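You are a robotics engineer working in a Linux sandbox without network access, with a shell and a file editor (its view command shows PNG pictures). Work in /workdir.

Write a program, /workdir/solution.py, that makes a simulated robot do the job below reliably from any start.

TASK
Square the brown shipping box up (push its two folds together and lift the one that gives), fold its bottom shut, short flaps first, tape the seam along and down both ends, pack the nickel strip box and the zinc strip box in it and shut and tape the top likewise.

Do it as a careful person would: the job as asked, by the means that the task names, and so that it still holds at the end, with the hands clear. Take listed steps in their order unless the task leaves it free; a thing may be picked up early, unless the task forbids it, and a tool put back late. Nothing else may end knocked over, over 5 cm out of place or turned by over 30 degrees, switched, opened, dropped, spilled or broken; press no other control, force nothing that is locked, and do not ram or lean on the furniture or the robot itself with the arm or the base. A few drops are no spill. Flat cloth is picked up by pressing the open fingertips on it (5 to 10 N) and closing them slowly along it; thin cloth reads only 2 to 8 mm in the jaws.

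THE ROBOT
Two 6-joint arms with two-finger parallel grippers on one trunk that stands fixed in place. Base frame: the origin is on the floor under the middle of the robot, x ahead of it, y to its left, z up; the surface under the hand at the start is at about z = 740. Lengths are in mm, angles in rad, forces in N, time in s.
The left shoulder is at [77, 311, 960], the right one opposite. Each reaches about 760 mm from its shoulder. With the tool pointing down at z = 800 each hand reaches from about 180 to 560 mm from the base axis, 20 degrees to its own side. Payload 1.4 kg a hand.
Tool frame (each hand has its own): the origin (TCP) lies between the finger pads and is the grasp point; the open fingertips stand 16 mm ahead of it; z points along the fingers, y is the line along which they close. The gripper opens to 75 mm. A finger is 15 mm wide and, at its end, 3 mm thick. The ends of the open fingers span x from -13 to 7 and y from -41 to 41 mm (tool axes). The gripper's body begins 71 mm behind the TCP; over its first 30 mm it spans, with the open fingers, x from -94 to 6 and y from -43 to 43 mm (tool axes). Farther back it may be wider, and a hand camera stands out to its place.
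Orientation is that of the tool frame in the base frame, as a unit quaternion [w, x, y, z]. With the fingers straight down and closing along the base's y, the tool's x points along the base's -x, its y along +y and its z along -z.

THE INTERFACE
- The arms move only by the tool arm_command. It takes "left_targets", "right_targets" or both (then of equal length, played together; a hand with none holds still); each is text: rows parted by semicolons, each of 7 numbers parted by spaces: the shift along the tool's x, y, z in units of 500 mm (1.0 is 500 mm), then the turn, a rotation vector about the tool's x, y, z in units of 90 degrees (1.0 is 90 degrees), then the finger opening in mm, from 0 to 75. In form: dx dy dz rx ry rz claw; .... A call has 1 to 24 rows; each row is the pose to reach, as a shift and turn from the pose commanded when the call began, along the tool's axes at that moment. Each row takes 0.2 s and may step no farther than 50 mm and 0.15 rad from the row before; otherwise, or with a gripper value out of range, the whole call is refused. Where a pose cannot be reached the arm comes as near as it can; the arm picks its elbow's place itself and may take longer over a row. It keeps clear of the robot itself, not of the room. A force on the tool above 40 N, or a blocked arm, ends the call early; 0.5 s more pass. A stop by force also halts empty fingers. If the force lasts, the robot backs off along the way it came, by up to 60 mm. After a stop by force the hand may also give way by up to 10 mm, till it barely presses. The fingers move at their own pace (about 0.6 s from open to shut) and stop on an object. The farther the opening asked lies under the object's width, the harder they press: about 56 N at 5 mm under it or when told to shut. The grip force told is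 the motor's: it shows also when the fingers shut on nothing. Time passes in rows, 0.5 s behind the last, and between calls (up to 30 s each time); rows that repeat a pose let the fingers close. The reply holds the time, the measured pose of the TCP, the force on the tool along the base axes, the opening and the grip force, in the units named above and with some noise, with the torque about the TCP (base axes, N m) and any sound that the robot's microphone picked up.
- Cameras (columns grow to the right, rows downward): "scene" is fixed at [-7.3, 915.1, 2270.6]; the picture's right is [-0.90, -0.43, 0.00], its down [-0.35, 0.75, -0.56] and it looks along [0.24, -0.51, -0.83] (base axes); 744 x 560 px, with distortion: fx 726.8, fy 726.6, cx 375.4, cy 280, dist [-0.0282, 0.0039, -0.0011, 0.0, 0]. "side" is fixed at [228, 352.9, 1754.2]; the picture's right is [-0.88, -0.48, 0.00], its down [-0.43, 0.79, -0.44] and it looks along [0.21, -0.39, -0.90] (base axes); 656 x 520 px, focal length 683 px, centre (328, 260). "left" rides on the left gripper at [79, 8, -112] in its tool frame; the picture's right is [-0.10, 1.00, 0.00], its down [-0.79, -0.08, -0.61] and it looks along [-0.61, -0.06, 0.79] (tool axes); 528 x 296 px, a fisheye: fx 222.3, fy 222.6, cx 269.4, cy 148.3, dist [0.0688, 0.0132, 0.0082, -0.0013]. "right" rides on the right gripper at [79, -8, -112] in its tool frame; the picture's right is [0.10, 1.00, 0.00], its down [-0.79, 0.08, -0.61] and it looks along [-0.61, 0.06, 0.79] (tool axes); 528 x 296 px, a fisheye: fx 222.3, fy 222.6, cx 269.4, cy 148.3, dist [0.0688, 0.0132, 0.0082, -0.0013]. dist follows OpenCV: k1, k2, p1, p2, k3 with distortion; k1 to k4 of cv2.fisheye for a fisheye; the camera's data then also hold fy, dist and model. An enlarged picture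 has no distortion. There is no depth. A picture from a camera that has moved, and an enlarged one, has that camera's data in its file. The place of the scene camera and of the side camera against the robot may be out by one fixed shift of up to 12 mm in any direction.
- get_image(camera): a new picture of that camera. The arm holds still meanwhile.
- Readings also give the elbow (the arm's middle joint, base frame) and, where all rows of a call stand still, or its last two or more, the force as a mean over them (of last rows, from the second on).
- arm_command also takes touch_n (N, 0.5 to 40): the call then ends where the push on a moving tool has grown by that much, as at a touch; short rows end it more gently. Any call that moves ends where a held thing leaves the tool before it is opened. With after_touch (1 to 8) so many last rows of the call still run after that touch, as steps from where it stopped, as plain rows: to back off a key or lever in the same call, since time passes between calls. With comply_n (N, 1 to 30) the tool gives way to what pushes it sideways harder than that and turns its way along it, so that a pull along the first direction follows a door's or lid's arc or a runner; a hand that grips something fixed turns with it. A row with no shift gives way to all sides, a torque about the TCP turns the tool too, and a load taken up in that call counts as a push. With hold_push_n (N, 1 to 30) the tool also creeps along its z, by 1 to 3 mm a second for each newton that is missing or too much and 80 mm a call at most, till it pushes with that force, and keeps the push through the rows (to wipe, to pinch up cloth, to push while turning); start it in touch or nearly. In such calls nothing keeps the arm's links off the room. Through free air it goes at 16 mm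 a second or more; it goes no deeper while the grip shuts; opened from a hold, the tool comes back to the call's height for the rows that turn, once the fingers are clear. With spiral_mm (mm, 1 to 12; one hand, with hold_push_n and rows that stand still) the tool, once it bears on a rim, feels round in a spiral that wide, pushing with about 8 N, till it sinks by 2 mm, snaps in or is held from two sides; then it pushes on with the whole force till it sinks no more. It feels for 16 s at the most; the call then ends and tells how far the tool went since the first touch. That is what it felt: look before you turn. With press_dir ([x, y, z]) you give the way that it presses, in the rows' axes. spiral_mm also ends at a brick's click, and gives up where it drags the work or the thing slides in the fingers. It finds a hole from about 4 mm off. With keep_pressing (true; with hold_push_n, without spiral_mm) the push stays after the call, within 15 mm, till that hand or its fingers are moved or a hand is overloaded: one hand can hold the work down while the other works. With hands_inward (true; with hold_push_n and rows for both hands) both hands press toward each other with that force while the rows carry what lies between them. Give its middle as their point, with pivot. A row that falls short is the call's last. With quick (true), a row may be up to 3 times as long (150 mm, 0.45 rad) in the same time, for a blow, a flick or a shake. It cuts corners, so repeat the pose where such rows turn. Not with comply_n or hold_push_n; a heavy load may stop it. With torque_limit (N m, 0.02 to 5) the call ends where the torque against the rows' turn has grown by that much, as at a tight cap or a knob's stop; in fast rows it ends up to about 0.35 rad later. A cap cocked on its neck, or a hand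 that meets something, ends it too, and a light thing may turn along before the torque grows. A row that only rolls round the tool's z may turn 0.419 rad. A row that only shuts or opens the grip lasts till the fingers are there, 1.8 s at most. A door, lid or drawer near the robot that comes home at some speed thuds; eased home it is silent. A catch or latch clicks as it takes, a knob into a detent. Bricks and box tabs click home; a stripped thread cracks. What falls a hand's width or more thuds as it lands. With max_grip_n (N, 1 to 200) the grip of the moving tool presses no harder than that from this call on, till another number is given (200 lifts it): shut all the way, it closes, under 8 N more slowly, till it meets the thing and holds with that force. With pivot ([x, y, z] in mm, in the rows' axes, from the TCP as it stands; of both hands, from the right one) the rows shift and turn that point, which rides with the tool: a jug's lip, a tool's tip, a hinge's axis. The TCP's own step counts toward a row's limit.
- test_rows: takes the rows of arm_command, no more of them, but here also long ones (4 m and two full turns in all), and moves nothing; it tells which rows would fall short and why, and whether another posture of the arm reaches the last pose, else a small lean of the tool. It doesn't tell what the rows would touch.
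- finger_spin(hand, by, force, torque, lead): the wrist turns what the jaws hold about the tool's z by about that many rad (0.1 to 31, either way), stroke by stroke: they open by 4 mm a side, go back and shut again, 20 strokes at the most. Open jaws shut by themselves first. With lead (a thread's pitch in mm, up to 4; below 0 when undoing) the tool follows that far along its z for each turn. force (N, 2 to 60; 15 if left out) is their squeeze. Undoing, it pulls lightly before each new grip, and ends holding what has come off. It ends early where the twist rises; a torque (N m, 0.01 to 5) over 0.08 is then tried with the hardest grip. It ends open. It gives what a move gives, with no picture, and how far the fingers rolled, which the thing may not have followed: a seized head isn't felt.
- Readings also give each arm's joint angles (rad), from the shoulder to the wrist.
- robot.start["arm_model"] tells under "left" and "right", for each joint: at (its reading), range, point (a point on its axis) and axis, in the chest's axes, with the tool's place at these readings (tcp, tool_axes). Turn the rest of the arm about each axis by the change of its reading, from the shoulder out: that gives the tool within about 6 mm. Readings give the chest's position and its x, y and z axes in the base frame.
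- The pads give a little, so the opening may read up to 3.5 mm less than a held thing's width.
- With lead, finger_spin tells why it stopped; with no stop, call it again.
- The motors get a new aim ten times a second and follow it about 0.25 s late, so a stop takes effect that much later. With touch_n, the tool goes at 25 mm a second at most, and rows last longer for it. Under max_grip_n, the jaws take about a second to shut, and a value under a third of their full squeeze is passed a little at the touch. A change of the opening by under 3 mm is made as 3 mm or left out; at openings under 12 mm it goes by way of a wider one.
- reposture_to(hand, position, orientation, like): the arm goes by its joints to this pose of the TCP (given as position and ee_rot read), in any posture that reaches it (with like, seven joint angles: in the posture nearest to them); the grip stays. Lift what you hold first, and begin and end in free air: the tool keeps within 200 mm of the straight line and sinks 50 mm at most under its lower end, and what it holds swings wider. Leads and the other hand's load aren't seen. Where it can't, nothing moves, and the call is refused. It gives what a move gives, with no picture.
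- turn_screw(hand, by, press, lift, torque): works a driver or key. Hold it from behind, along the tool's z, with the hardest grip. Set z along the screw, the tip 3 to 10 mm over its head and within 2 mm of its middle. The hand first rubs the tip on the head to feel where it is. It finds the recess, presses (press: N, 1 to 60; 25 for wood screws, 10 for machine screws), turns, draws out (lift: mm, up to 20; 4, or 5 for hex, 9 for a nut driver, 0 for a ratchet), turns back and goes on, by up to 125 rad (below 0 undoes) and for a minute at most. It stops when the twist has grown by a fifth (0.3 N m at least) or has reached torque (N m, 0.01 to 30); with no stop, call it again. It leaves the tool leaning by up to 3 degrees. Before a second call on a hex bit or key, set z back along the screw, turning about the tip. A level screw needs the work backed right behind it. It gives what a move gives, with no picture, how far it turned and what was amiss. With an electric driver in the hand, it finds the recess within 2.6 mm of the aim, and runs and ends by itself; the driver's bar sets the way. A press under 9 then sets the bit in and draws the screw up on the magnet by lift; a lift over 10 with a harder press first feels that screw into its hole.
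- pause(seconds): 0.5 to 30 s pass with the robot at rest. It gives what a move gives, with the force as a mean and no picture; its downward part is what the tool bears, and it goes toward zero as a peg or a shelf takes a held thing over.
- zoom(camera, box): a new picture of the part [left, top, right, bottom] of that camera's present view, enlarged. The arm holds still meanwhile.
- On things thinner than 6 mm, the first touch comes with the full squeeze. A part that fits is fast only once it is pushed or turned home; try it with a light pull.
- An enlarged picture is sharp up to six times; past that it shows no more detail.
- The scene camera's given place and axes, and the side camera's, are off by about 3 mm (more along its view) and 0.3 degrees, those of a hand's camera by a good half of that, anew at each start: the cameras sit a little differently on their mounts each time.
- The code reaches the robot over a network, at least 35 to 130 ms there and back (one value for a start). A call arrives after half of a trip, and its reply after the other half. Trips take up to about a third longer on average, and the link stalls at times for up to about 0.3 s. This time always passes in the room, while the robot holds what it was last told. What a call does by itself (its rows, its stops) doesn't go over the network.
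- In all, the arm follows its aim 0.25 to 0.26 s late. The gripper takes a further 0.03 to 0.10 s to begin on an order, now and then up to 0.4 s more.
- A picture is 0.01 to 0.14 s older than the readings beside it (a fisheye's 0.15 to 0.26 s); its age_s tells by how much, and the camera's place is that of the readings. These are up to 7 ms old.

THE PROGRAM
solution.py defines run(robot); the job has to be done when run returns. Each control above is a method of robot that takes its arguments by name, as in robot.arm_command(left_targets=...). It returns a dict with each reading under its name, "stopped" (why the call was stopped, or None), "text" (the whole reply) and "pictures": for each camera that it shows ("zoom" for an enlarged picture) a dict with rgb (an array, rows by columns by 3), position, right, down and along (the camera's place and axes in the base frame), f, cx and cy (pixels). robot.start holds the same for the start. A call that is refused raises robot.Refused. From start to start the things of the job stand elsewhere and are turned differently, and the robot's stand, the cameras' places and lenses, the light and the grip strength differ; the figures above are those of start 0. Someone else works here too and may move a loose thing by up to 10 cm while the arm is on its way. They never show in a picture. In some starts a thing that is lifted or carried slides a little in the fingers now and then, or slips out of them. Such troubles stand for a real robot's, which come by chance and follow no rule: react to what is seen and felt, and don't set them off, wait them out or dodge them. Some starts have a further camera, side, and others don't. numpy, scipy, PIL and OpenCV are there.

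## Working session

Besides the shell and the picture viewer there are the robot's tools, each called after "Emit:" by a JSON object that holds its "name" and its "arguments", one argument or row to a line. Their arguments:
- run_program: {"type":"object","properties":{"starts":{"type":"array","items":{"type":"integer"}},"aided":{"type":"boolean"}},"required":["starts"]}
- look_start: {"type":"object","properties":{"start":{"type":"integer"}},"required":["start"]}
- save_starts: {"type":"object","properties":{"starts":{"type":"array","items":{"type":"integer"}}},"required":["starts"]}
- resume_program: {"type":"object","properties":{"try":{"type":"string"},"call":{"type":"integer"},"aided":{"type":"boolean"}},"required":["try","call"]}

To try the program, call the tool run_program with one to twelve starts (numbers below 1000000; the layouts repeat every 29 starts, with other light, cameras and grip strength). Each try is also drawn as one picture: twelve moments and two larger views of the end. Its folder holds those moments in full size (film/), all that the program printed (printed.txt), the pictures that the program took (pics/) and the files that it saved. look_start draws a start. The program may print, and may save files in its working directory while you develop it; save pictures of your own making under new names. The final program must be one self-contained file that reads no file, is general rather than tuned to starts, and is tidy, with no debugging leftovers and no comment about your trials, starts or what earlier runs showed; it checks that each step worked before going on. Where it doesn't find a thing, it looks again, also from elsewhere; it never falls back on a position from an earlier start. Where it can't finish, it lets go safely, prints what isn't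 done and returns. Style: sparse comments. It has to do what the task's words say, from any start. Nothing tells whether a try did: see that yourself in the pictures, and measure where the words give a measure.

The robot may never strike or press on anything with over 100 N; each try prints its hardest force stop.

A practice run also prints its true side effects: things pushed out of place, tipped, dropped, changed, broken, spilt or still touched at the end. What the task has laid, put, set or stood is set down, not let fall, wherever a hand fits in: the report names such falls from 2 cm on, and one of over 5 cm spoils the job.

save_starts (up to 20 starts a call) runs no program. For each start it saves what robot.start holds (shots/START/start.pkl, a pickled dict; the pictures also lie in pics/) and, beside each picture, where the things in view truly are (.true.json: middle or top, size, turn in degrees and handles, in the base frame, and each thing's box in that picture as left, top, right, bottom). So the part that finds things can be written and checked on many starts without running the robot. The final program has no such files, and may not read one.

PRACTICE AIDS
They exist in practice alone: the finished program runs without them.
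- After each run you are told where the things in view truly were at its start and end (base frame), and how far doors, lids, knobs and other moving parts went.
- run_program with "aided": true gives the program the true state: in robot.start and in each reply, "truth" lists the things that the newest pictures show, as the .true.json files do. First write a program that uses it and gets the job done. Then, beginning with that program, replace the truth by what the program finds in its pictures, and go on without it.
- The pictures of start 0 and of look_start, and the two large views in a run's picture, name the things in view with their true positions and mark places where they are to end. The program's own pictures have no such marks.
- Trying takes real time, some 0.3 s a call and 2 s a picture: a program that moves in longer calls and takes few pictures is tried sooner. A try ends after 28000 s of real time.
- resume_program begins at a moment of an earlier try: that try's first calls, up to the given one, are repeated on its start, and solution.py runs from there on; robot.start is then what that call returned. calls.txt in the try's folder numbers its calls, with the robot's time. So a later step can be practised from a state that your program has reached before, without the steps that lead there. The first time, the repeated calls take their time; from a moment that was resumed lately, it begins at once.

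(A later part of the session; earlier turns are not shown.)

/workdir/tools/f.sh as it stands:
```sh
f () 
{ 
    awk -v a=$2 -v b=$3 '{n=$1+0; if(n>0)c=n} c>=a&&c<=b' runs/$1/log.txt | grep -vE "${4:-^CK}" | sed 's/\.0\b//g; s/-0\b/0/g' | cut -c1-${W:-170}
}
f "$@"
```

```bash
cd /workdir; cat src/g_plan.py src/h_hand.py src/i_tape.py
```

```text
# ---------------------------------------------------------------- choosing where to work

MOVABLE = ("arm", "box", *STRIPS)


def lengthwise(x):
    """The same place, with x along the long walls and away from the robot."""
    return vec(x[0], x[1], wrap(x[2], 180))


def crosswise(x):
    """The same place, with x along the short walls and away from the robot."""
    return vec(x[0], x[1], wrap(x[2] - 90, 180))


def sweep(start, end, pivot=(0, 0), count=6):
    """Places from one to another, turning about a pivot; the shift is done before the turn is."""
    a, b = (x[:2] + Rz(x[2])[:2, :2] @ pivot for x in (start, end))
    turns = np.linspace(start[2], end[2], count + 1)
    return [vec(*(a + (b - a) * min(1, 1.5 * i / count) - Rz(turn)[:2, :2] @ pivot), turn) for i, turn in enumerate(turns)]


class Planner(Watcher):
    def room(self, blocks, ignore=MOVABLE):
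        others = [b for name, b in self.obstacles.items() if name not in ("table", *ignore)]
        return distance(corners(blocks), np.vstack(others)).min()

    def support(self, x, half):
        """How far a rectangle at this place keeps inside the table's edges."""
        points = corners(on_table([block((0, 0, 0), (*half, 0))], x))[:, :2]
        return np.r_[points.min(0) - self.bounds[0], self.bounds[1] - points.max(0)].min()

    def short_flap_margins(self, x, end):
        frame, poses = crosswise(x), ((95, -35), (60, 30), (52, 130, 0, 22))
        return [self.room(box_shape(*stands(end, x))) - 15, self.support(x, (102, 72)) + 5,
                *(self.margins(arm, framed(frame, [on_short(arm.side, *p) for p in poses], RIM[end]), MOVABLE) for arm in self.both)]

    def squaring_margins(self, x):
        flat, end = x[:3], vec(x[3], x[4], x[2])
        return [self.room(box_shape("side", flat)) - 10, self.support(flat, (70, 130)), 45 - abs(x[2]), 90 - norm(end - flat) / 2,
                self.support(flat + (0, 200, 0), (1, 1)) + 30,
                self.margins(self.left, framed(flat, [backstop(3), backstop(50)]), ("table", *MOVABLE)),
                self.margins(self.right, framed(flat, [lifter(-251, 3), on_fold(90), on_fold(138)]), ("table", *MOVABLE)),
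                self.margins(self.right, framed(flat, HOOKING[:3]) + raising(flat, end)[::3], MOVABLE),
                *self.short_flap_margins(end + (0, 0, 90), "bottom")]

    def sealing_margins(self, x, end):
        """x: the box's place and the hand's lean on the gun."""
        grip = on_handle(x[3])
        rolling = [taping(grip, FIRST, 8), taping(grip, -CORNER, 15), taping(grip, -95, 13), taping(grip, CORNER + 10, 8),
                   *(taping(grip, way, 0, steer) for way in (90, LAST) for steer in (-2, 2))]
        margins = [self.support(x, (102, 72)) + (5 if end == "bottom" else 35), 45 - abs(x[3] - 20) * 1.3, (38 - x[3]) * 4,
                   self.margins(self.right, framed(x, rolling, RIM[end]), ("table", "gun", *MOVABLE), in_hand(GUN, grip)),
                   self.margins(self.left, framed(x, [holding(-70, -9, 50), holding(-70, -9, 0), holding(0, 50, 0)], RIM[end]), MOVABLE)]
        for arm in self.both:
            goals = [on_long(arm.side, 95, -35), on_long(arm.side, 50, 90)]
            goals += [pinching(arm.side, -8, z, 80) for z in (-82, 35)] if end == "bottom" else []
            margins.append(self.margins(arm, framed(x, goals, RIM[end]), MOVABLE))
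        return margins

    def gun_margins(self, x, lean):
        goal = framed(x, on_handle(lean))
        goals = [goal.but(shift) for shift in (0, -35 * goal.R[:, 2], -75 * goal.R[:, 2], 60 * Z, 120 * Z)]
        return self.margins(self.right, goals, ("table", "gun", *MOVABLE))

    def plan_sites(self):
        near = max(self.bounds[0, 0] + 95, 365)
        x = optimum([(near, y, 0, near - 15, y / 2 - 50) for y in range(-180, 121, 30)], (15, 20, 8, 15, 20), self.squaring_margins)
        self.sites = {"flat": x[:3], "bottom flaps": vec(x[3], x[4], x[2] + 90)}
        self.sites["top flaps"] = optimum([(near - 15, y, 90) for y in range(-120, 81, 40)], (15, 20, 8),
                                          lambda x: self.short_flap_margins(x, "top") + [60 - abs(x[2] - 90) * 2])
        far = min(self.leaflet[0] - 165, 430)
        for end in RIM:
            options = [(far, y, turn, 24 - turn / 2) for y, turn in ((-180, 0), (-140, 0), (-120, 10), (-90, 15), (-60, 20), (0, 20), (60, 23))]
            self.sites[end] = optimum(options, (-15, 20, 6, 6), partial(self.sealing_margins, end=end))
        self.sites["landing"] = vec(max(self.bounds[0, 0] + 125, 385), self.sites["bottom"][1] / 2, 0)

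    def work_area(self):
        """Everything that the box and the hands near the table will pass over."""
        flat = self.sites["flat"]
        area = [on_table([block((0, -70, 0), (116, 172, 60))], x) for x in sweep(self.places["box"][:3], flat, (0, -70))]
        area.append(on_table([block((45, 150, 0), (60, 50, 60))], flat))
        return np.vstack(area + [on_table(disc((0, 0, 0), 130, 60), x) for x in map(self.sites.get, ("bottom flaps", "bottom", "landing"))])


# ---------------------------------------------------------------- handling loose things

GAPS = {"gun": (15, 28), "nickel": (32, 63), "zinc": (32, 63), "box": (0.5, 8)}
MASSES = {"gun": vec(0.5, 31.5, 4.5, 29), "nickel": vec(0.15, 0, 0, 18), "zinc": vec(0.15, 0, 0, 18)}  # kg, and where
OFF_CENTRE = -30  # of the grip on a strip box, so that the palm fits between the walls


def holds(arm, name):
    return GAPS[name][0] < arm.gap < GAPS[name][1]


class Handler(Planner):
    gun_home = None

    def attempt(self, step, *arguments, arms=None):
        """Does a step, backing off and beginning it anew when it goes wrong."""
        for _ in range(2):
            try:
                return step(*arguments)
            except Trouble as trouble:
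                self.log("retry", trouble)
                self.recover(*(arms or ()))
        return step(*arguments)

    def recover(self, *arms):
        """Takes the hands off the work and puts back what they hold."""
        for arm in arms or self.both[::-1]:
            if arm.load and not holds(arm, arm.load):
                self.note(arm.load, np.r_[arm.point()[:2], self.places[arm.load][2]])
                arm.unload()
            arm.resync()
            if arm.load:
                self.move({arm: arm.goal.but(30 * Z)}, step=15)
                self.put_down(arm, self.places[arm.load])
                continue
            if arm.goal.gap == 0 and arm.gap > 1:
                self.grip(arm, min(arm.gap + 25, 75))
            if arm.goal.p[2] < 960:
                self.move({arm: arm.goal.but(50 * Z - 35 * arm.goal.R[:, 2])}, step=15)

    def let_go(self):
        for arm in self.both[::-1]:
            with suppress(Trouble, self.robot.Refused):
                try:
                    self.recover(arm)
                except Trouble:
                    arm.unload()
                    self.grip(arm, 75)
                    self.recover(arm)
                self.park(arm)

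    def check_grip(self, arm, name):
        if not holds(arm, name):
            raise Trouble("the %s is not in the %s hand" % (name, arm.name))

    def approach(self, arm, name, x, grip, *others):
        """Goes to a grip by way of a last look; returns where the thing lies."""
        self.travel(arm, framed(x, grip.but(-70 * grip.R[:, 2])), hold=2)
        fit = self.fit_loose(name, [self.look(who) for who in (arm, *others)], x)
        if not fit.good or norm(fit.x[:2] - x[:2]) > 12:
            raise Trouble("the %s has been moved" % name)
        self.move({arm: framed(fit.x, [grip.but(-35 * grip.R[:, 2]), grip])}, step=15, hold=2)
        self.log("at", name, arm.lag())
        self.grip(arm, 0)
        self.check_grip(arm, name)
        self.places[name] = fit.x
        return fit.x

    def lift(self, arm, name, grip, height):
        arm.load, arm.grip, arm.mass, arm.held = name, grip, MASSES[name][0], in_hand(LOOSE[name][1], grip)
        arm.mass_at = grip.R.T @ (MASSES[name][1:] - grip.p)
        del self.obstacles[name]
        self.move({arm: arm.goal.but(height * Z)}, step=15, hold=2)
        self.check_grip(arm, name)

    def set_down(self, arm, goal, gap=75):
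        self.move({arm: goal.but(20 * Z, gap=0)}, step=12, hold=2)
        self.firm_up(arm)
        self.move({arm: goal.but(-5 * Z, gap=0, force=arm.goal.force)}, step=8, hold=2)
        if arm.load == "gun" and arm.lag()[2] > 14:  # its head has drooped in the jaws
            self.move({arm: arm.goal.but(force=arm.goal.force - 7 * Z)}, hold=3)
            self.move({arm: arm.goal.but(force=arm.goal.force + 7 * Z)})
        self.log("down", arm.lag(), arm.goal.force)
        self.check_grip(arm, arm.load)
        if arm.lag()[2] > (35 if arm.load == "gun" else 22):
            raise Trouble("the %s does not go down" % arm.load)
        arm.unload()
        self.move({arm: arm.goal.but()})
        self.grip(arm, gap)

    def put_down(self, arm, x):
        name, goal = arm.load, framed(x, arm.grip)
        if name != "gun" or arm.goal.tcp[2] > TABLE + 100:
            self.travel(arm, goal.but((110 if name == "gun" else 55) * Z, gap=0))
        self.set_down(arm, goal)
        self.note(name, x)
        self.move({arm: arm.goal.but(-70 * goal.R[:, 2], force=0 * Z)}, step=15)

    def strip_margins(self, name, x, grip):
        goals = framed(x, [grip.but(-back * grip.R[:, 2]) for back in (0, 35, 70)])
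        return np.r_[self.margins(self.left, goals, ("arm", "table", name, "box")[:3 + (self.up == "side")]) + 15,
                     self.margins(self.left, goals, {"arm", *self.obstacles} - {"shelf"})[len(goals):] * 2 - 10]

    def best_turn(self, name, x, *grip):
        return max((self.strip_margins(name, x, on_strip(turn, *grip)).min(), turn) for turn in (0, 180))

    def within_reach(self, name):
        return self.best_turn(name, self.places[name], 0, OFF_CENTRE)[0] > 22

    def take_strip(self, name, x, pitches=(0,), alongs=(OFF_CENTRE,), rolls=(0,)):
        """Picks a strip box up; returns the hand's pitch on it and its place along it."""
        def margins(option):
            return [self.strip_margins(name, x, on_strip(*option)), 40 - np.abs(option[1:]) @ (0.5, 0.2, 0.8)]

        option = best_of(product((0, 180), pitches, alongs, rolls), margins)
        self.log("take", name, option, margins(option)[0].min())
        self.approach(self.left, name, x, on_strip(*option))
        self.lift(self.left, name, on_strip(*option[:3]), 50)
        return option[1:3]

    def stow(self, name, area):
        """Moves a strip box out of an area, to where the left hand can take it from straight above."""
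        def room(spot):
            blocks = on_table(STRIP, spot)
            return [distance(corners(blocks), area).min() + 15, self.room(blocks, ("arm", "box", "shelf", name)) - 15,
                    self.support(spot, (50, 26)) + 10]

        grip = self.take_strip(name, self.find_loose(name), (0, 10, -10, 20, -18, 30), (0, -25, 25), (0, 10, -10, 18, -18))
        spots = [vec(*spot) for spot in product(range(210, 600, 25), np.arange(self.bounds[1, 1] - 40, -60, -25), (0, 90))]
        spots = sorted(spots, key=lambda spot: -worst(room(spot)))[:60]
        spot = best_of(spots, lambda spot: [*room(spot), self.best_turn(name, spot, *grip)[0], self.best_turn(name, spot, 0, OFF_CENTRE)[0]])
        self.log("stow", name, spot, grip, room(spot))
        self.left.grip = on_strip(self.best_turn(name, spot, *grip)[1], *grip)
        self.put_down(self.left, spot)

    def clear_table(self):
        area = self.work_area()
        for name in sorted(STRIPS, key=lambda name: -self.places[name][1]):
            if distance(corners(on_table(STRIP, self.places[name])), area).min() < 8 or not self.within_reach(name):
                self.attempt(self.stow, name, area)
                self.park(self.left)

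    def grasp_gun(self, x, lean, height):
        arm, grip = self.right, on_handle(lean)
        x = self.approach(arm, "gun", x, grip, "scene")
        self.gun_home = x if self.gun_home is None else self.gun_home
        self.grasp, self.slide = grip, np.zeros(6)
        seen = self.see_gun()
        self.slide = self.seated = seen * (abs(seen[4]) < 3)
        self.lift(arm, "gun", grip, height)

    def shift_gun(self, x, place):
        self.grasp_gun(x, best_of(range(0, 31, 2), lambda lean: [lean * 2 + 15, *(self.gun_margins(p, lean) for p in (x, place))]), 20)
        self.put_down(self.right, place)

    def take_gun(self, lean):
        """Takes the gun by its handle, after laying it farther out if the hand has no room to lean."""
        def margins(place):
            return [self.gun_margins(place, lean), self.room(on_table(GUN, place), ("gun", "shelf")) + 10,
                    self.support(place, (60, 50)) + 20, 55 - norm(place - x) / 8]

        x = self.find_loose("gun")
        if self.gun_margins(x, lean).min() < 28:
            self.shift_gun(x, best_of([x + (dx, dy, 0) for dx in range(-100, 181, 20) for dy in (-40, 0, 40)], margins))
            x = self.find_loose("gun")
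        self.grasp_gun(x, lean, 120)

    def return_gun(self):
        for _ in range(3):
            x = self.find_loose("gun")
            if norm(x[:2] - self.gun_home[:2]) < 30 and abs(wrap(x[2] - self.gun_home[2])) < 15:
                return
            self.shift_gun(x, self.gun_home)
        raise Trouble("the gun is not back in its place")

    def see_gun(self, closely=False):
        """How the gun sits in the jaws, as the hand's camera shows it."""
        def fit(turn, *reaches):
            start = self.slide + (0, 0, -0.8 * turn, 0, turn, 0)
            return Fit(lambda x: carried(GUN_NEAR, slid(self.grasp, x), *self.right.pose()), start * (abs(turn) > 6), (4, 2, 4, 0.5, 3, 1.2),
                       [view], "gun", reaches=(*reaches, 4, 3, 2), spacing=2, start=start)

        view = self.look_near(self.right, [self.right])
        fits = [fit(0)]
        if fits[0].score < 0.8 or closely:
            fits += [fit(turn, 12, 8, 6) for turn in (0, 4, -4, 9, 17, 25)]
        best = max(fits, key=lambda f: f.score + 0.06 * (f is fits[0]) - (f.matched > 200))
        self.seen = best.score, best.x
        return best.x if best.score > (0.76 if best.x[4] < 13 else 0.48) and best.matched > 50 else self.slide

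    def watch_grip(self, closely=False):
        """Allows for the gun's slide in the jaws."""
        arm = self.right
        self.check_grip(arm, "gun")
        self.slide = self.see_gun(closely)
        now = slid(self.grasp, self.slide - self.seated)
        if norm(self.grasp.R @ (roller_in(now) - roller_in(arm.grip)) / (10, 10, 8)) > 1:
            arm.grip = now
        if abs(self.slide[4] - self.seated[4]) > 10:
            raise Trouble("the gun has turned in the jaws")


# ---------------------------------------------------------------- taping

PRESS, HOLD = 7.5, 13  # on the gun's roller, and on the flaps beside it


class Taper:
    """One pass of the gun: up the far wall, along the seam and down the near wall."""

    def __init__(self, job):
        self.job, self.height = job, RIM[job.up]
        self.offset, self.side, self.touching = np.zeros(3), 0, False

    def roller(self):
        arm = self.job.right
        return to_local(self.job.places["box"], arm.point(roller_in(arm.grip)), self.height) - self.offset

    def at(self, way, out=0, press=0, **options):
        return taping(self.job.right.grip, way, out, **options).but(force=press * track(way)[1])

    def on_box(self, goal):
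        def freedom(goal):
            q, slack = self.job.right.solve(goal)
            return min(3.5 * slack, self.job.right.fold(q), 28)

        turned = [goal.but(self.offset + self.side * Y, R=goal.R @ Ry(-angle)) for angle in np.arange(0, 7, 0.25)]
        return max(framed(self.job.places["box"], turned, self.height), key=freedom)

    def go(self, *goals, **options):
        """Moves the gun, while the left fingertip holds the box against its push."""
        left, right = self.job.both
        goals = [self.on_box(goal) for goal in goals]
        self.job.move({right: goals, left: [left.goal.but(force=-goal.force * (0.6, 0.6, 0) - HOLD * Z) for goal in goals]}, **options)

    def look(self, closely=True):
        """Follows the gun in the jaws, the box on the table and the hand's place over the box."""
        job, arm = self.job, self.job.right
        job.watch_grip(closely)
        job.watch_box()
        x, wrist = job.places["box"], arm.point(vec(-44, 0, -150))
        box = placed(box_shape(job.up, x), np.eye(3), -wrist)
        fit = Fit(lambda d: placed(box, rot(rad(d[3:])), wrist + d[:3]), np.zeros(6), (6, 6, 6, 1.5, 1.5, 1.5),
                  [job.look_near(arm)], "card", reaches=(16, 12, 8, 6, 4, 3, 3), spacing=5)
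        if fit.score > 0.7 and fit.matched > 35:
            self.offset = Rz(-x[2]) @ (fit.x[:3] + cross(rad(fit.x[3:]), arm.point(roller_in(arm.grip)) - wrist))
            self.offset[1] *= 0.9 if job.up == "bottom" else 0.35  # the low box shows few edges
        job.sight = fit.score, fit.matched, self.offset
        job.offset = self.offset

    def land(self, way):
        self.look()
        aimed, self.touching = way, True
        for out, press in ((9, 0), (7, 0), (0, 2), (0, 4.5), (0, PRESS)):
            self.go(self.at(aimed, out, press), step=10)
            aimed += 0.6 * np.clip(way - way_of(self.roller()), -10, 10)
            self.side -= 0.7 * self.roller()[1] * (press == 0)
        self.job.log("land", way, self.roller(), self.side, self.job.probe(self.height), self.job.sounds[-8:])

    def roll(self, stop):
        """Rolls on in short steps, pressing and steering; tells whether tape was heard to come off the roll."""
        job, arm = self.job, self.job.right
        on, normal, tangent = track(stop)
        pull, steer, rips = 0.8, 0, job.sounds.count("rip")
        for i in range(100):
            if i % 6 == 5 or abs(self.roller()[1]) > 8:
                self.look(closely=False)
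            self.offset = self.offset + 0.6 * normal * ((self.roller() - on) @ normal)
            p = self.roller()
            way = stop + (p - on) @ tangent
            if abs(self.offset @ normal) > 27 or abs(p[1]) > 20:
                raise Trouble("the roller has left the seam")
            if way >= stop or pull > 3 and way > CORNER + 22:
                job.log("rolled", i, job.sounds.count("rip") - rips, way, job.probe(self.height))
                self.go(self.at(way, 2), hold=0)
                return job.sounds.count("rip") > rips
            self.side, steer = np.clip(self.side - 0.2 * p[1], -10, 10), 0.7 * steer + 0.3 * np.clip(0.7 * p[1], -4, 4)
            here, ahead = (self.at(w, steer=steer).but(force=PRESS * normal + pull * tangent) for w in (way, way + 4))
            arm.goal = self.on_box(here)
            arm.q = arm.solve(arm.goal)[0]
            self.go(ahead, hold=0)
            moved = (self.roller() - p) @ tangent
            pull = np.clip(pull + np.clip((4 - moved) * (0.1 if moved < 4 else 0.2), -2, 0.4), -0.5, 5)
            job.trace(i, way, p[1], job.sounds.count("rip"), pull, self.height, True)
        raise Trouble("the roller does not move on")

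    def cut(self, way, slope=40):
        """Tips the gun onto its blade; tells whether the tape was heard to part."""
        self.job.sounds = ""
        for slope in np.arange(slope, slope + 30, 4):
            self.go(self.at(way, 0, 4, slope=slope))
            if "snap" in self.job.sounds:
                self.job.log("cut", slope)
                return True
        return False

    def run(self):
        """Tells whether the tape went all the way in one piece."""
        job, at, go = self.job, self.at, self.go
        job.travel(job.right, self.on_box(at(-CORNER, 25).but(40 * Z)), hold=2)
        self.look()
        go(at(-CORNER, 15), at(FIRST, 11), step=12, hold=2)
        job.sounds = ""
        self.land(FIRST)
        if not self.roll(-CORNER - 16) and "rip" not in job.sounds:
            raise Trouble("the tape does not stick to the box")
        job.sounds = ""
        go(*(at(way, 13) for way in (-CORNER, -112, -99, -88)), step=10, hold=2)
        self.land(-88)
        aside = [holding(-70, -9, 0), holding(-70, 0, 25), holding(-50, 50, 25), holding(0, 50, 15), holding(0, 50, 0, HOLD)]
        job.move({job.left: framed(job.places["box"], aside, self.height)}, step=15)
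        if not self.roll(82):
            raise Trouble("no tape comes off the roll")
        go(*(at(way, 9) for way in (90, 99, 112, CORNER, CORNER + 15)), step=10, hold=2)
        self.offset[1] *= 0.3
        self.land(CORNER + 15)
        whole = "snap" not in job.sounds
        whole &= self.roll(LAST)
        self.cut(LAST)
        self.touching = False
        go(at(LAST, 12, slope=52), at(CORNER, 15, slope=55), at(CORNER, 0, slope=55).but(70 * Z), step=12)
        return whole

    def give_up(self):
        """Takes the gun off the box from where it is."""
        arm = self.job.right
        if holds(arm, "gun") and self.touching:
            normal = Rz(self.job.places["box"][2]) @ track(way_of(self.roller()))[1]
            arm.resync()
            self.job.move({arm: [arm.goal.but(-15 * normal), arm.goal.but(-15 * normal + 70 * Z)]}, step=12)
```

```bash
cd /workdir; cat dev/dbg.py
```

```text
import sys,os,pickle,glob,json,time
sys.path.insert(0,'/workdir/dev')
from prog import *
import prog
np.set_printoptions(precision=2,suppress=True,linewidth=170)
def ii(v): return '('+','.join('%.0f'%a for a in np.ravel(v))+')'
def ff(v): return '('+','.join('%.1f'%a for a in np.ravel(v))+')'
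def rgbof(v):
    g=1/np.maximum(np.exp(v.chroma).max(2),1)*v.light
    return np.clip(np.dstack([np.exp(v.chroma[...,1])*g,g,np.exp(v.chroma[...,0])*g])*1.25,0,255).astype(np.uint8)
def draw(v,blocks=None,colour='card',s=1,text=''):
    im=rgbof(v);im[~v.clear]=im[~v.clear]//2+np.uint8([50,0,0]);im=cv2.resize(im,None,fx=s,fy=s,interpolation=cv2.INTER_CUBIC)
    if blocks is not None:
        _,_,px,n=v.outline(blocks,9);o,sh=edge_offsets(v.depth(colour),px,n,3)
        for p,e,k in zip(px,o,sh): cv2.circle(im,tuple(np.int32(np.clip((p+.5)*s-.5,-1e4,1e4)*8)),8,(0,255,0) if abs(e)<2 else (0,0,255) if k else (255,255,0),-1,cv2.LINE_AA,3)
    cv2.putText(im,text,(4,14),0,.5,(0,255,255));return im
def sheet(ims,cols=3,path='/workdir/view/b.png',w=528,h=296):
    ims=[cv2.resize(i,(int(i.shape[1]*h/i.shape[0]),h),interpolation=cv2.INTER_AREA) for i in ims];ims=[np.pad(i[:,:w],((0,0),(0,max(0,w-i.shape[1])),(0,0))) for i in ims]
    ims+=[ims[0]*0]*(-len(ims)%cols);cv2.imwrite(path,np.vstack([np.hstack(ims[i:i+cols]) for i in range(0,len(ims),cols)]))
def things(s):
    T={}
    for f in glob.glob('/workdir/shots/%d/pics/*.true.json'%s): T.update({t['name'].replace('brown shipping ',''):t for t in json.load(open(f))['things']})
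    return T
DRY=bool(os.environ.get('DRY'))
def quiet():
    if not DRY: sys.stdout=open('log.txt','w',buffering=1)
def armstr(a):
    return '%s%s e%s g%.0f'%(a.name[0].upper(),ii(a.point(a.goal.at)),ii(a.lag()),a.gap)
def fmt(a):
    if isinstance(a,(float,np.floating)): return '%.2f'%a if abs(a)<3 else '%.1f'%a
    if isinstance(a,np.ndarray): return ff(a)
    if isinstance(a,(list,tuple)): return '['+' '.join(map(fmt,a))+']'
    return str(a)
Base=getattr(prog,'Job',Watcher)
class Dev(Base):
    n=0;verbose=False
    def __init__(s,robot):
        s.truth={};s.took(robot.start);super().__init__(robot)
    def took(s,r):
        for t in r.get('truth',[]): s.truth[t['name'].replace('brown shipping ','')]=t
    def call(s,control,**k):
        s.n+=1;r=super().call(control,**k);s.took(r)
        if control=='arm_command' and not DRY:
            with open('dev.txt','a') as f:
                for a,part in s.rows.items():
                    n=k[a.name+'_targets'].count(';')+1
                    if r['stopped']: n=min(n,int(re.findall(r'row (\d+)',r['stopped'])[0]))
                    p,R,_=part[n-1];p1,R1=a.chain.pose(a.joints);d=norm(p-p1)
                    if d>35 or r['stopped']: print(s.n,a.name,'%.0f %.1f'%(d,deg(norm(rotvec(R@R1.T)))),ii(p-p1),ff(deg(a.chain.solve(p,R)[0]-a.joints)),ii(deg(a.joints)),'step %.0f'%norm(p-a.sent[0]),n,'STOP' if r['stopped'] and a.name in r['stopped'] else '',file=f)
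        if control=='get_image': s.pics={**getattr(s,'pics',{}),**r['pictures']}
        if r.get('heard') not in(None,'','rip') or r.get('stopped'): print(s.n,'**',r.get('heard') or '',r.get('stopped') or '')
        for k_,v in r.items():
            if 'reach' in k_:
                a=s.left if k_.startswith('left') else s.right;Q=[a.chain.solve(p,R)[0]+a.error[:6] for p,R,_ in s.rows.get(a,[])[-4:]]
                print(s.n,'** reach',a.name,str(v)[:100],[(ii(deg(q)),int(a.fold(q)),int(distance(a.body(q,22),np.array(s.obstacles['shelf'])).min())) for q in Q[-2:]])
        return r
    def send(s,rows):
        s.rows=rows;super().send(rows);s.rows={}
    def log(s,*a): print(s.n,*map(fmt,a))
    def move(s,paths,**k):
        for a,p in paths.items():
            for g in([p] if isinstance(p,Goal) else p):
                sl=a.solve(g)[1]
                if sl<-1: print('  ! slack %.0f'%sl,a.name,ii(g.p),ii(deg(a.solve(g)[0])));break
        super().move(paths,**k)
        if s.verbose: print(s.n,*[armstr(a) for a in paths])
    def save(s,name):
        if DRY: return
        d={k:v for k,v in s.__dict__.items() if k not in('robot','pics','rows')};pickle.dump(d,open('ck_%s.pkl'%name,'wb'));print('CK',name)
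def restore(robot,run,name):
    j=Dev.__new__(Dev);j.__dict__=pickle.load(open(glob.glob('/workdir/runs/%s*/ck_%s.pkl'%(run,name))[0],'rb'));j.robot=robot
    j.__dict__.setdefault('aimed',None);j.__dict__.setdefault('inside',{});j.__dict__.setdefault('tried',Counter())
    if DRY: robot.attach(j)
    return j
def tbox(s):
    T=s.truth;g=lambda n:('%.0f'%T['box '+n]['now']) if 'box '+n in T and 'now' in T['box '+n] else '-'
    b=T.get('box',{})
    return 'T front%s yaw %s tilt %s shear %s B %s T %s'%(ii(b.get('centre',[])),b.get('yaw'),b.get('tilt'),g('left wall'),'/'.join(g(k+' bottom flap') for k in('left','right','front','back')),'/'.join(g(k+' top flap') for k in('left','right','front','back')))
class Stop(Exception): pass
def _fb(s):
    if s.n>getattr(s,'n0',-1): s.save('%d'%s.n)
    try: return Base.find_box(s)
    finally: print('    ',tbox(s))
def _fit(s,up,x,views):
    f=Base.fit_box(s,up,x,views)
    if not DRY and f.score>getattr(s,'bestfit',{}).get(s.n,0):
        s.bestfit={s.n:f.score};sheet([draw(v,f.blocks,text='%d %.2f'%(s.n,f.score)) for v in views],3,'fit_%04d.jpg'%s.n)
    return f
def _ns(s,x):
    st=Base.next_step(s,x)
    if st and UNTIL and (st[0].__name__+' '+s.up).startswith(UNTIL[0]): raise Stop
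    return st
UNTIL=[]
Dev.find_box=_fb;Dev.fit_box=_fit;Dev.next_step=_ns
def trueroller(s):
    from scipy.optimize import least_squares
    g=s.truth['red tape gun'];C=vec(*g['centre']);H=vec(*g['handles'][0])-C;G0=s.right.pose()[1]@s.right.grip.R.T
    def res(w):
        G=rot(w)@G0;y=rad(g['yaw'])
        return np.r_[G@vec(-94,-17,0)-H,100*(G[2,2]-cos(g['tilt'])),100*(G[1,0]*np.cos(y)-G[0,0]*np.sin(y)),2*w]
    w=least_squares(res,np.zeros(3)).x;G=rot(w)@G0
    return C+G@vec(141.5,-50.5,0),G,deg(G0.T@w)
def trueclosed(s):
    t=s.truth['box'];u=Rz(t['yaw'])@X;v=np.cross(Z,u);c=vec(*t['centre'])
    k=np.sign(v@(vec(*s.truth['box back wall']['centre'])-c));c=c+72*k*v;return vec(c[0],c[1],wrap(t['yaw'],180))

def go(robot,run=None,ck=None,until=None):
    quiet();j=restore(robot,run,ck) if run else Dev(robot);UNTIL[:]=[until] if until else [];j.n0=j.n
    try:
        if not run: j.attempt(j.survey);j.plan_sites();print({k:ii(v) for k,v in j.sites.items()})
        j.work();j.attempt(j.return_gun);j.park();print('DONE',tbox(j));ends(j)
    except Stop: print('STOPPED')
    except Trouble as e: print('FAILED',e,tbox(j));j.save('fail');j.let_go()
    except Exception:
        import traceback;print('FAILED CRASH',traceback.format_exc()[-900:]);j.save('fail')
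    return j
def _probe(s,height):
    if 'box' not in s.truth: return ''
    P,G,w=trueroller(s);b=trueclosed(s);x=s.places['box'];t=to_local(b,P,height);r=to_local(x,s.right.point(roller_in(s.right.grip)),height)-getattr(s,'offset',0);r0=to_local(x,s.right.point(roller_in(s.grasp)),height)
    return 'true%s err%s raw%s box%s seen %.1f %s sight %.1f %d'%(ii(t),ii(r-t),ii(r0-t),ii(b-x[:3]),s.seen[0],ii(s.seen[1][[0,2,4,5]]),*s.sight[:2])
Dev.probe=_probe
def _trace(s,i,way,y,press,pull,height,rip):
    s.tr=(s.tr if i%6 else [])+['%.0f/%.0f'%(way,y)]
    if i%6==5: print(s.n,*s.tr,'P%d/%.1f'%(press,pull),s.probe(height))
Dev.trace=_trace
def _wg(s,*a,**k):
    try: Base.watch_grip(s,*a,**k)
    except Trouble:
        if 'red tape gun' in s.truth and holds(s.right,'gun'): print('  grip',s.seen[0],ff(s.seen[1]),'true roller err',ii(s.right.point(roller_in(s.grasp))-trueroller(s)[0]),ii(s.right.point(roller_in(s.right.grip))-trueroller(s)[0]))
        raise
Dev.watch_grip=_wg
def _wb(s):
    Base.watch_box(s)
    try:
        pics={k:{**p,'rgb':cv2.imencode('.png',p['rgb'])[1]} for k,p in s.pics.items() if k in('right','scene')}
        d={k:v for k,v in s.__dict__.items() if k not in('robot','pics','rows')};pickle.dump((d,pics),open('w_%04d.pkl'%s.n,'wb'))
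    except Exception as e: print('dump',e)
#Dev.watch_box=_wb

def ends(j):
    x=lengthwise(j.places['box']);ims=[]
    for arm,tgt,offs in ((j.left,(-103,0,-45),[(-120,60,170),(-120,120,150),(-140,160,120)]),(j.left,(103,0,-45),[(60,190,150),(80,160,190),(50,200,110)]),(j.right,(0,0,0),[(-60,120,260)])):
        try:
            t=from_local(x,vec(*tgt),RIM['top']);v=j.gaze(arm,t,[Rz(x[2]*arm.side)@vec(*o) for o in offs]);im=rgbof(v)
            if tgt[0]:
                k=np.sign(tgt[0]);src=v.project(np.array([from_local(x,vec(103.5*k,-k*y,z),TABLE) for z in range(110,-15,-1) for y in range(-80,80)])).reshape(125,160,2).astype(np.float32)
                im=cv2.resize(cv2.remap(im,src[...,0],src[...,1],cv2.INTER_LINEAR),None,fx=1.3,fy=1.3)
            else:
                src=v.project(np.array([from_local(x,vec(a,y,0),RIM['top']) for y in range(80,-80,-1) for a in range(-115,115)])).reshape(160,230,2).astype(np.float32)
                im=cv2.remap(im,src[...,0],src[...,1],cv2.INTER_LINEAR)
            ims.append(im[:160]);j.park(arm)
        except Trouble as e: print('ends',e)
    cv2.imwrite('ends.png',np.hstack(ims))
def _peek(s):
    s.look('scene');print('   peek',tbox(s))
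Dev.peek=_peek
def _peek(s):
    s.look('scene');print('   peek',tbox(s),'gap',s.right.gap)
    if os.path.exists('/workdir/dev/ZOOM'):
        s.zs=getattr(s,'zs',[])+[s.robot.zoom(camera='right',box=[240,100,300,145])['pictures']['zoom']['rgb'][...,::-1]];s.n+=1;sheet(s.zs,4,w=400,h=300)
Dev.peek=_peek
```

```bash
cd /workdir; grep -n "STEP" runs/112_start116/log.txt | tail -4; tail -60 runs/112_start116/log.txt | cut -c1-190
```

```text
180:511 STEP fold_short top
189:529 STEP shift_box top
197:545 STEP shift_box top
205:561 STEP seal top
     T front(339,-124,787) yaw 84.0 tilt 90 shear 89 B 90/90/90/90 T 78/78/-1/-1
529 site top (451.8,-153.0,1.9,19.9) -165.3 10.0
529 STEP shift_box top
529 shift right [1 0 1.93 15] 48.3
533 confirm (-0.9,1.2,-0.1) 0.85 [[139 175] [70 79] [90 99]]
CK 538
545 box top (455.6,-163.6,6.0,90.1,-1.0,78.1,-0.2,78.2) 0.97 250
545 box top (424.4,-138.8,96.3,89.4,14.1,78.0,3.1,78.2) 0.35 104
     T front(444,-90,787) yaw 6.0 tilt 90 shear 89 B 90/90/90/90 T 78/78/-1/-1
545 site top (451.8,-153.0,1.9,19.9) -19.9 10.0
545 STEP shift_box top
545 shift right [-1 0 -0.51 15] 67.3
549 confirm (0.6,2.0,0.0) 0.94 [[131 142] [97 101] [80 85]]
CK 554
561 box top (452.2,-157.9,2.1,90.0,0.8,79.2,-0.2,78.2) 0.97 289
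561 box top (452.3,-158.0,2.1,90.0,0.8,79.2,-0.2,78.2) 0.97 289
     T front(445,-84,787) yaw 2.0 tilt 90 shear 89 B 90/90/90/90 T 78/78/-1/1
561 site top (451.8,-153.0,1.9,19.9) 6.8 10.0
561 STEP seal top
566 confirm (-1.6,-1.8,0.1) 0.94 [[56 60] [63 63] [72 81]]
568 long 119.6
578 waited 36 91.1
582 box top (447.3,-159.9,2.0,88.8,32.0,78.0,31.4,78.0) 0.96 186
582 aside -1.83 81.2
587 box top (449.5,-160.7,1.7,88.8,94.2,78.2,90.8,85.1) 0.94 150
587 shut -0.91 (-5.0,19.8,-1.0) (0.1,-20.8,2.4)
590 held (-72.8,-14.3,-2.2)
593 gun (554.6,-480.3,6.2) 0.98 193
596 gun (556.1,-478.0,6.0) 0.95 104
597 at gun (13.3,-6.1,16.3)
615 land -167.7 (107.6,2.8,-45.3) 2.67 true(115,13,-29) err(-8,-10,-16) raw(-0,-18,-6) box(-3,0,-0) seen 1.0 (-6,-18,3,-0) sight 1.0 54 rip
624 -168/3 -166/2 -165/2 -160/2 -159/2 -157/1 P2/1.4 true(116,10,-13) err(-3,-9,-16) raw(-1,-16,-6) box(-3,0,-0) seen 1.0 (-5,-18,3,0) sight 1.0 61
627 rolled 9 1 -134.5 true(112,13,5) err(-4,-9,-17) raw(-2,-16,-7) box(-3,0,-0) seen 1.0 (-5,-18,3,0) sight 1.0 61
637 land -88 (81.7,-9.8,1.7) 1.32 true(84,3,18) err(-2,-12,-16) raw(4,-20,-9) box(-3,0,-0) seen 1.0 (-4,-18,3,0) sight 0.9 39 
650 -85/-11 -70/-4 -65/-5 -66/-4 -67/-4 -67/-3 P2/1.0 true(65,8,16) err(2,-11,-15) raw(4,-18,-10) box(-3,0,-0) seen 0.9 (-5,-19,2,-0) sight 0.8 61
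659 -67/-3 -66/-3 -66/-3 -66/-3 -64/-1 -61/-1 P2/2.4 true(56,12,17) err(0,-12,-16) raw(1,-19,-10) box(-3,0,-0) seen 0.9 (-4,-19,2,-0) sight 0.8 59
668 -57/0 -49/2 -44/3 -40/6 -40/5 -37/7 P3/0.7 true(23,19,16) err(4,-12,-15) raw(5,-20,-12) box(-3,0,-0) seen 0.9 (-6,-18,2,-0) sight 0.9 143
677 -27/7 -24/6 -22/6 -21/5 -19/5 -15/3 P5/-0.1 true(-2,10,17) err(6,-12,-15) raw(5,-20,-11) box(-3,0,-0) seen 1.0 (-4,-18,2,-0) sight 0.9 68
686 -4/-2 1/-4 3/-4 4/-4 5/-4 6/-4 P6/0.8 true(-17,6,17) err(8,-11,-17) raw(5,-19,-11) box(-3,0,-0) seen 0.9 (-1,-19,3,-0) sight 0.9 52
695 10/-5 15/-4 16/-4 16/-4 17/-4 15/-2 P6/1.9 true(-27,9,17) err(8,-10,-18) raw(3,-18,-12) box(-3,0,-0) seen 0.9 (-2,-19,3,0) sight 1.0 40
704 19/-1 21/-1 21/-1 22/-0 27/4 37/7 P7/0.6 true(-55,19,17) err(8,-12,-20) raw(5,-20,-13) box(-3,0,-0) seen 0.9 (-1,-20,3,0) sight 1.0 40
713 47/7 49/2 51/1 53/1 54/-0 55/-0 P9/1.7 true(-67,12,18) err(9,-12,-4) raw(5,-19,-13) box(-2,-0,-0) seen 0.9 (-3,-20,3,0) sight 0.9 16
722 59/0 62/0 67/2 71/2 73/1 75/-0 P10/1.3 true(-92,13,17) err(10,-11,-3) raw(7,-18,-13) box(-2,0,-0) seen 1.0 (-2,-20,3,0) sight 0.0 0
722 rolled 54 9 82.5 true(-92,13,17) err(10,-11,-3) raw(7,-18,-13) box(-2,0,-0) seen 1.0 (-2,-20,3,0) sight 0.0 0
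732 land 140.7 (-97.1,-3.2,-14.6) 5.0 true(-114,8,-17) err(17,-11,2) raw(13,-19,-9) box(-2,0,-0) seen 0.9 (-1,-18,4,1) sight 0.0 0 ipriprip
741 137/-3 141/-2 147/-1 153/-0 158/1 161/2 P13/0.1 true(-114,16,-44) err(-1,-12,4) raw(15,-20,-7) box(-3,0,-0) seen 0.9 (1,-19,5,-0) sight 0.4 6
741 rolled 6 2 163.1 true(-114,16,-44) err(-1,-12,4) raw(15,-20,-7) box(-3,0,-0) seen 0.9 (1,-19,5,-0) sight 0.4 6
745 ** snap 
745 cut 48
746 ** rip, snap 
746 whole True
754 down (19.0,-7.5,20.6) (0.1,-0.5,0.0)
CK 757
764 box top (451.3,-154.0,1.5,89.3,88.8,82.5,84.6,85.0) 0.93 282
764 box top (451.3,-153.0,1.4,89.6,66.6,82.9,71.9,84.2) 0.86 256
764 box top (451.3,-153.7,1.5,89.3,20.9,78.0,20.3,78.0) 0.75 223
     T front(447,-83,787) yaw 1.0 tilt 90 shear 90 B 90/90/90/90 T 90/89/88/87
767 gun (555.1,-486.7,6.9) 0.98 173
DONE T front(447,-83,787) yaw 1.0 tilt 90 shear 90 B 90/90/90/90 T 90/90/88/87
  ! slack -110 left (599,50,898) (26,80,24,90,39,-35)
```

```bash
cd /workdir; tools/f.sh 112_start136 60 160 | head -70; cat runs/112_start136/dev.txt | head -20
```

```text
61 down (0.3,0.5,11) (0.4,0,0)
68 nickel (386.8,57.5,131.9) 0.98 117
68 take nickel [180 0 0 0] 58.1
70 nickel (386.1,58.1,131.4) 1.00 75
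71 at nickel (-3.2,2.3,1.3)
73 stow nickel (335,135,0) [0 0] [49.5 35 49]
77 down (-2.6,3,6.4) (0.5,0.2,0)
81 drag [[0 15 15] [0 15 0]] [35 35]
86 confirm (-1.1,1.4,0.2) 0.97 [[85 86] [80 81] [85 90]]
89 dragged (4.6,-7.5,4.2) (10.9,-7.3,6.8) (0.2,1.6,-4) (-1.2,3.2,-4)
97 box side (406.9,-78.5,-11.6,2.2) 1.00 384
97 box side (406.8,-78.3,-11.6,2) 1.00 385
     T front(402,-78,742) yaw -101 tilt 0 shear 2 B 0/0/0/0 T 0/-/0/0
97 site flat (395.3,-71.6,-12.6) 20.4 22.2
97 STEP open_box side
102 confirm (-2.9,-1.2,0.3) 0.96 [[70 70] [72 73] [104 114]]
104 fold 3.9 -220.1 (-8.4,97.1,0.7)
108 **  stopped in row 5 (right hand): the force on the tool passed its limit at 40 N (the readings are from after the stop); the commanded pose is now the measured one
108 TROUBLE a move was stopped: stopped in row 5 (right hand): the force on the tool passed its limit at 40 N (the readings are from after the stop); the commanded pose i
119 box side (409.4,-71.2,-11.6,92.3) 0.39 145
119 box side (411,-63,-11.7,2.2) 1.00 375
119 box side (410.9,-62.8,-11.7,2.1) 1.00 375
119 box side (411,-62.9,-11.7,2.2) 1.00 375
119 box side (410.4,-62.8,-11.7,48.1) 0.54 204
     T front(407,-62,742) yaw -101 tilt 0 shear 2 B 0/0/0/0 T 0/-/0/0
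119 site flat (406.9,-78.5,-11.6) 21 20.4
119 STEP open_box side
122 zinc (483.6,161.9,0.2) 0.85 117
122 take zinc [0 0 0 0] 37.3
124 zinc (481.1,163.1,0.1) 1.00 74
125 at zinc (-4.3,-1.3,-1.6)
127 stow zinc (485,160,0) [0 0] [16.4 35 24]
131 down (-1.3,0.3,3.3) (0.6,0.1,0)
140 confirm (-2.4,0.8,0.2) 0.95 [[69 69] [72 74] [102 112]]
142 fold 3.5 -222.9 (-9.3,96.7,0.8)
146 **  stopped in row 5 (right hand): the force on the tool passed its limit at 40 N (the readings are from after the stop); the commanded pose is now the measured one
146 TROUBLE a move was stopped: stopped in row 5 (right hand): the force on the tool passed its limit at 40 N (the readings are from after the stop); the commanded pose i
157 box side (413.2,-55.6,-11.8,92.4) 0.39 144
157 box side (415.1,-47.9,-12,2.2) 0.99 369
157 box side (415,-47.6,-11.9,1.8) 0.99 375
157 box side (415,-47.7,-11.9,1.9) 0.99 374
157 box side (413.8,-47,-11.9,47.8) 0.54 197
     T front(411,-47,742) yaw -102 tilt 0 shear 2 B 0/0/0/0 T 0/-/0/0
157 site flat (411,-63,-11.7) 21.8 21
157 STEP open_box side
160 zinc (490,161.3,0.1) 0.84 114
160 take zinc [0 0 -25 0] 51.9
57 left 44 5.1 (12,-10,41) (0.5,-4.2,-1.2,0.3,-0.5,0.8) (18,58,60,56,86,70) step 76 6 
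87 left 41 4.6 (-11,16,-37) (-0.1,3.6,1.4,-0.6,1.1,0.3) (45,54,76,31,89,44) step 95 13 
89 left 42 8.0 (-17,29,-25) (-0.7,2.4,0.4,5.0,1.6,-1.3) (41,45,94,19,86,40) step 12 4 
108 left 27 2.9 (-9,-24,-9) (2.6,1.9,-0.5,-2.8,-2.1,1.4) (21,59,76,39,53,9) step 26 5 
108 right 32 6.8 (-10,31,1) (2.5,1.4,2.0,-0.4,-5.3,2.4) (-21,43,111,34,51,-10) step 39 5 STOP
146 left 31 3.1 (-13,-25,-12) (2.9,2.3,-0.2,-2.6,-2.4,1.6) (18,59,76,41,53,6) step 26 5 
146 right 30 6.4 (-10,29,1) (2.3,1.4,1.8,-0.5,-5.2,2.1) (-19,43,112,32,51,-6) step 38 5 STOP
185 left 36 4.1 (-17,-28,-13) (3.2,2.4,0.5,-2.9,-3.5,1.8) (17,60,76,43,53,4) step 7 8 
186 left 87 15.6 (-37,-76,16) (7.1,2.1,-0.0,-4.7,-14.8,4.6) (17,59,76,43,52,4) step 65 10 
186 right 70 16.1 (4,55,43) (4.6,-0.8,0.1,1.3,-16.0,4.5) (-15,38,113,35,48,-2) step 47 10 
268 left 67 11.0 (-13,24,-61) (0.1,3.8,2.3,4.3,4.6,-1.0) (40,45,72,27,60,46) step 101 15 
268 right 38 6.7 (-10,-11,-35) (0.1,2.6,2.2,-1.2,6.1,-1.3) (-6,19,109,41,44,13) step 82 15 
274 left 82 13.6 (-13,33,-74) (-0.4,4.3,3.2,5.9,5.4,-1.9) (45,41,86,12,49,52) step 130 10 
275 left 93 15.8 (-15,39,-83) (-0.4,4.8,3.5,7.3,6.6,-2.4) (45,41,86,12,49,52) step 12 8 
285 right 42 7.0 (21,-9,35) (-0.0,-2.9,-2.3,-1.9,-1.3,0.7) (-35,19,107,30,75,-25) step 161 11 
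291 left 93 16.1 (-15,39,-83) (-0.4,4.7,3.5,7.6,7.0,-2.5) (45,41,86,11,49,52) step 0 10 
295 left 94 16.1 (-15,39,-83) (-0.4,4.7,3.5,7.6,7.1,-2.5) (45,41,86,11,49,52) step 0 2 
296 left 94 16.1 (-15,39,-83) (-0.4,4.7,3.5,7.6,7.1,-2.5) (45,41,86,11,49,52) step 0 2 
297 right 39 5.3 (-10,3,37) (-0.1,-3.2,0.0,1.3,-4.9,-0.2) (-7,38,69,66,26,91) step 19 2 
297 left 94 16.1 (-10,40,-85) (-0.6,4.8,3.4,7.1,8.1,-2.5) (44,41,86,11,49,52) step 6 2 
```

```bash
cd /workdir; for d in runs/11[0-2]_*; do echo -n "$d "; grep -E "^[0-9]+ land -167" $d/log.txt | sed -E 's/.*true(\([^)]*\)) err(\([^)]*\)).*/\1/' | tr '\n' ' '; echo; done; ls runs/112_start116 | grep -v -E "^(ck_|fit_)" | head -20; ls runs/112_start116/film; cat tools/ends.py
```

```text
runs/110_start126 
runs/110_start65 
runs/110_start68 
runs/111_start102 (116,-2,-55) 
runs/112_start116 (117,-1,-49) (115,13,-29) 
runs/112_start119 (115,-0,-49) (117,1,-56) 
runs/112_start124 (115,-1,-49) (118,-3,-45) 
runs/112_start127 (115,-5,-49) (115,-2,-48) (115,-3,-47) 
runs/112_start128 (116,-4,-49) (115,-1,-44) (117,4,-45) 
runs/112_start129 (116,4,-46) (117,-5,-47) 
runs/112_start132 (114,-4,-46) (115,-3,-47) 
runs/112_start133 (116,-5,-54) (117,-2,-44) 
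runs/112_start136 (115,-4,-49) (117,-3,-46) (116,0,-51) 
runs/112_start137 (115,2,-50) (116,2,-44) 
runs/112_start138 (115,-2,-48) (114,2,-52) 
runs/112_start139 (116,-1,-50) (116,0,-47) 
calls.txt
dev.txt
ends.png
film
film.png
log.txt
pics
printed.txt
solution.py
00_0s.png
01_249s.png
02_526s.png
03_715s.png
04_851s.png
05_1023s.png
06_1170s.png
07_1259s.png
08_1277s.png
09_1302s.png
10_1325s.png
11_1419s.png
import cv2,numpy as np,glob,sys
ims=[]
for f in sorted(glob.glob('/workdir/runs/%s_*/ends.png'%sys.argv[1])):
    im=cv2.imread(f);im=np.pad(im,((0,4),(0,660-im.shape[1]),(0,0)));cv2.putText(im,f.split('/')[3][4:],(4,14),0,.5,(0,255,255));ims.append(im)
ims+=[ims[0]*0]*(len(ims)%2)
cv2.imwrite('/workdir/view/b.png',np.vstack([np.hstack(ims[i:i+2]) for i in range(0,len(ims),2)]))
```

View /workdir/runs/112_start116/film.png

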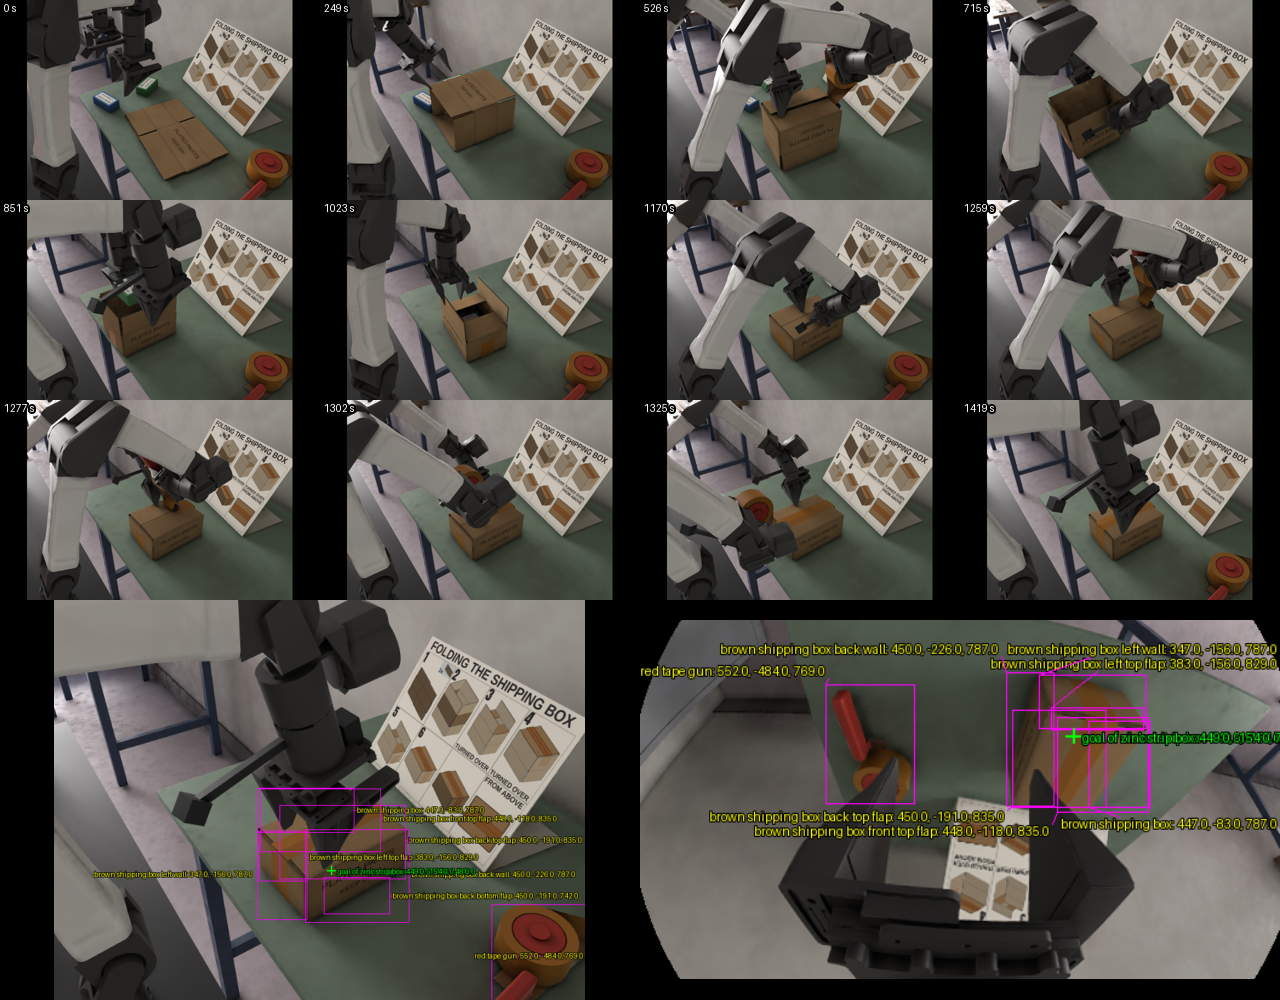

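```bash
cd /workdir; for d in runs/11[0-2]_* runs/10[5-9]_*; do echo -n "${d#runs/} "; grep -E "^[0-9]+ at gun" $d/log.txt | sed -E 's/.*at gun //' | tr '\n' ' '; echo; done | awk 'NF>1'; ls runs/112_start116/pics | tail -30 | tr '\n' ' '
```

```text
111_start102 (-4.1,1.4,-2.0) (-4.7,2.8,-2.3) 
112_start116 (0.5,-1.1,1.7) (13.3,-6.1,16.3) 
112_start119 (-1.4,-1.1,1.6) (-2.6,-0.9,1.3) 
112_start124 (-8.8,4.3,0.8) (-1.7,-0.0,-0.4) (-1.5,-1.1,0.3) (-6.6,3.6,2.5) 
112_start127 (-1.9,0.5,1.9) (0.9,2.1,0.7) (0.5,0.6,2.5) 
112_start128 (-4.2,1.5,-2.0) (-2.1,-0.3,-1.7) (-1.4,-0.2,-0.9) (-0.7,-0.4,0.7) (-3.5,0.7,-1.8) 
112_start129 (1.5,1.0,2.1) (-0.0,1.2,-0.7) 
112_start132 (-0.4,2.8,1.3) (-0.8,-1.0,1.1) (-0.1,1.0,1.0) (-0.1,0.8,1.1) 
112_start133 (-0.8,0.0,1.2) (-0.6,-0.7,1.5) 
112_start136 (-1.6,1.3,0.8) (0.5,0.2,1.9) (1.4,-0.3,2.3) 
112_start137 (-1.0,-0.4,0.0) (0.3,-0.1,0.3) 
112_start138 (-1.9,-0.2,-0.0) (-2.0,-1.8,2.4) 
112_start139 (-0.5,-0.0,1.2) (-2.7,0.8,2.4) 
753_right.json 753_right.png 757_right.json 757_right.png 758_scene.json 758_scene.png 759_right.json 759_right.png 770_right.json 770_right.png 771_scene.json 771_scene.png 772_right.json 772_right.png 791_left.json 791_left.png 793_right.json 793_right.png 796_scene.json 796_scene.png 798_right.json 798_right.png 799_scene.json 799_scene.png 803_left.json 803_left.png 806_left.json 806_left.png 809_right.json 809_right.png 
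```

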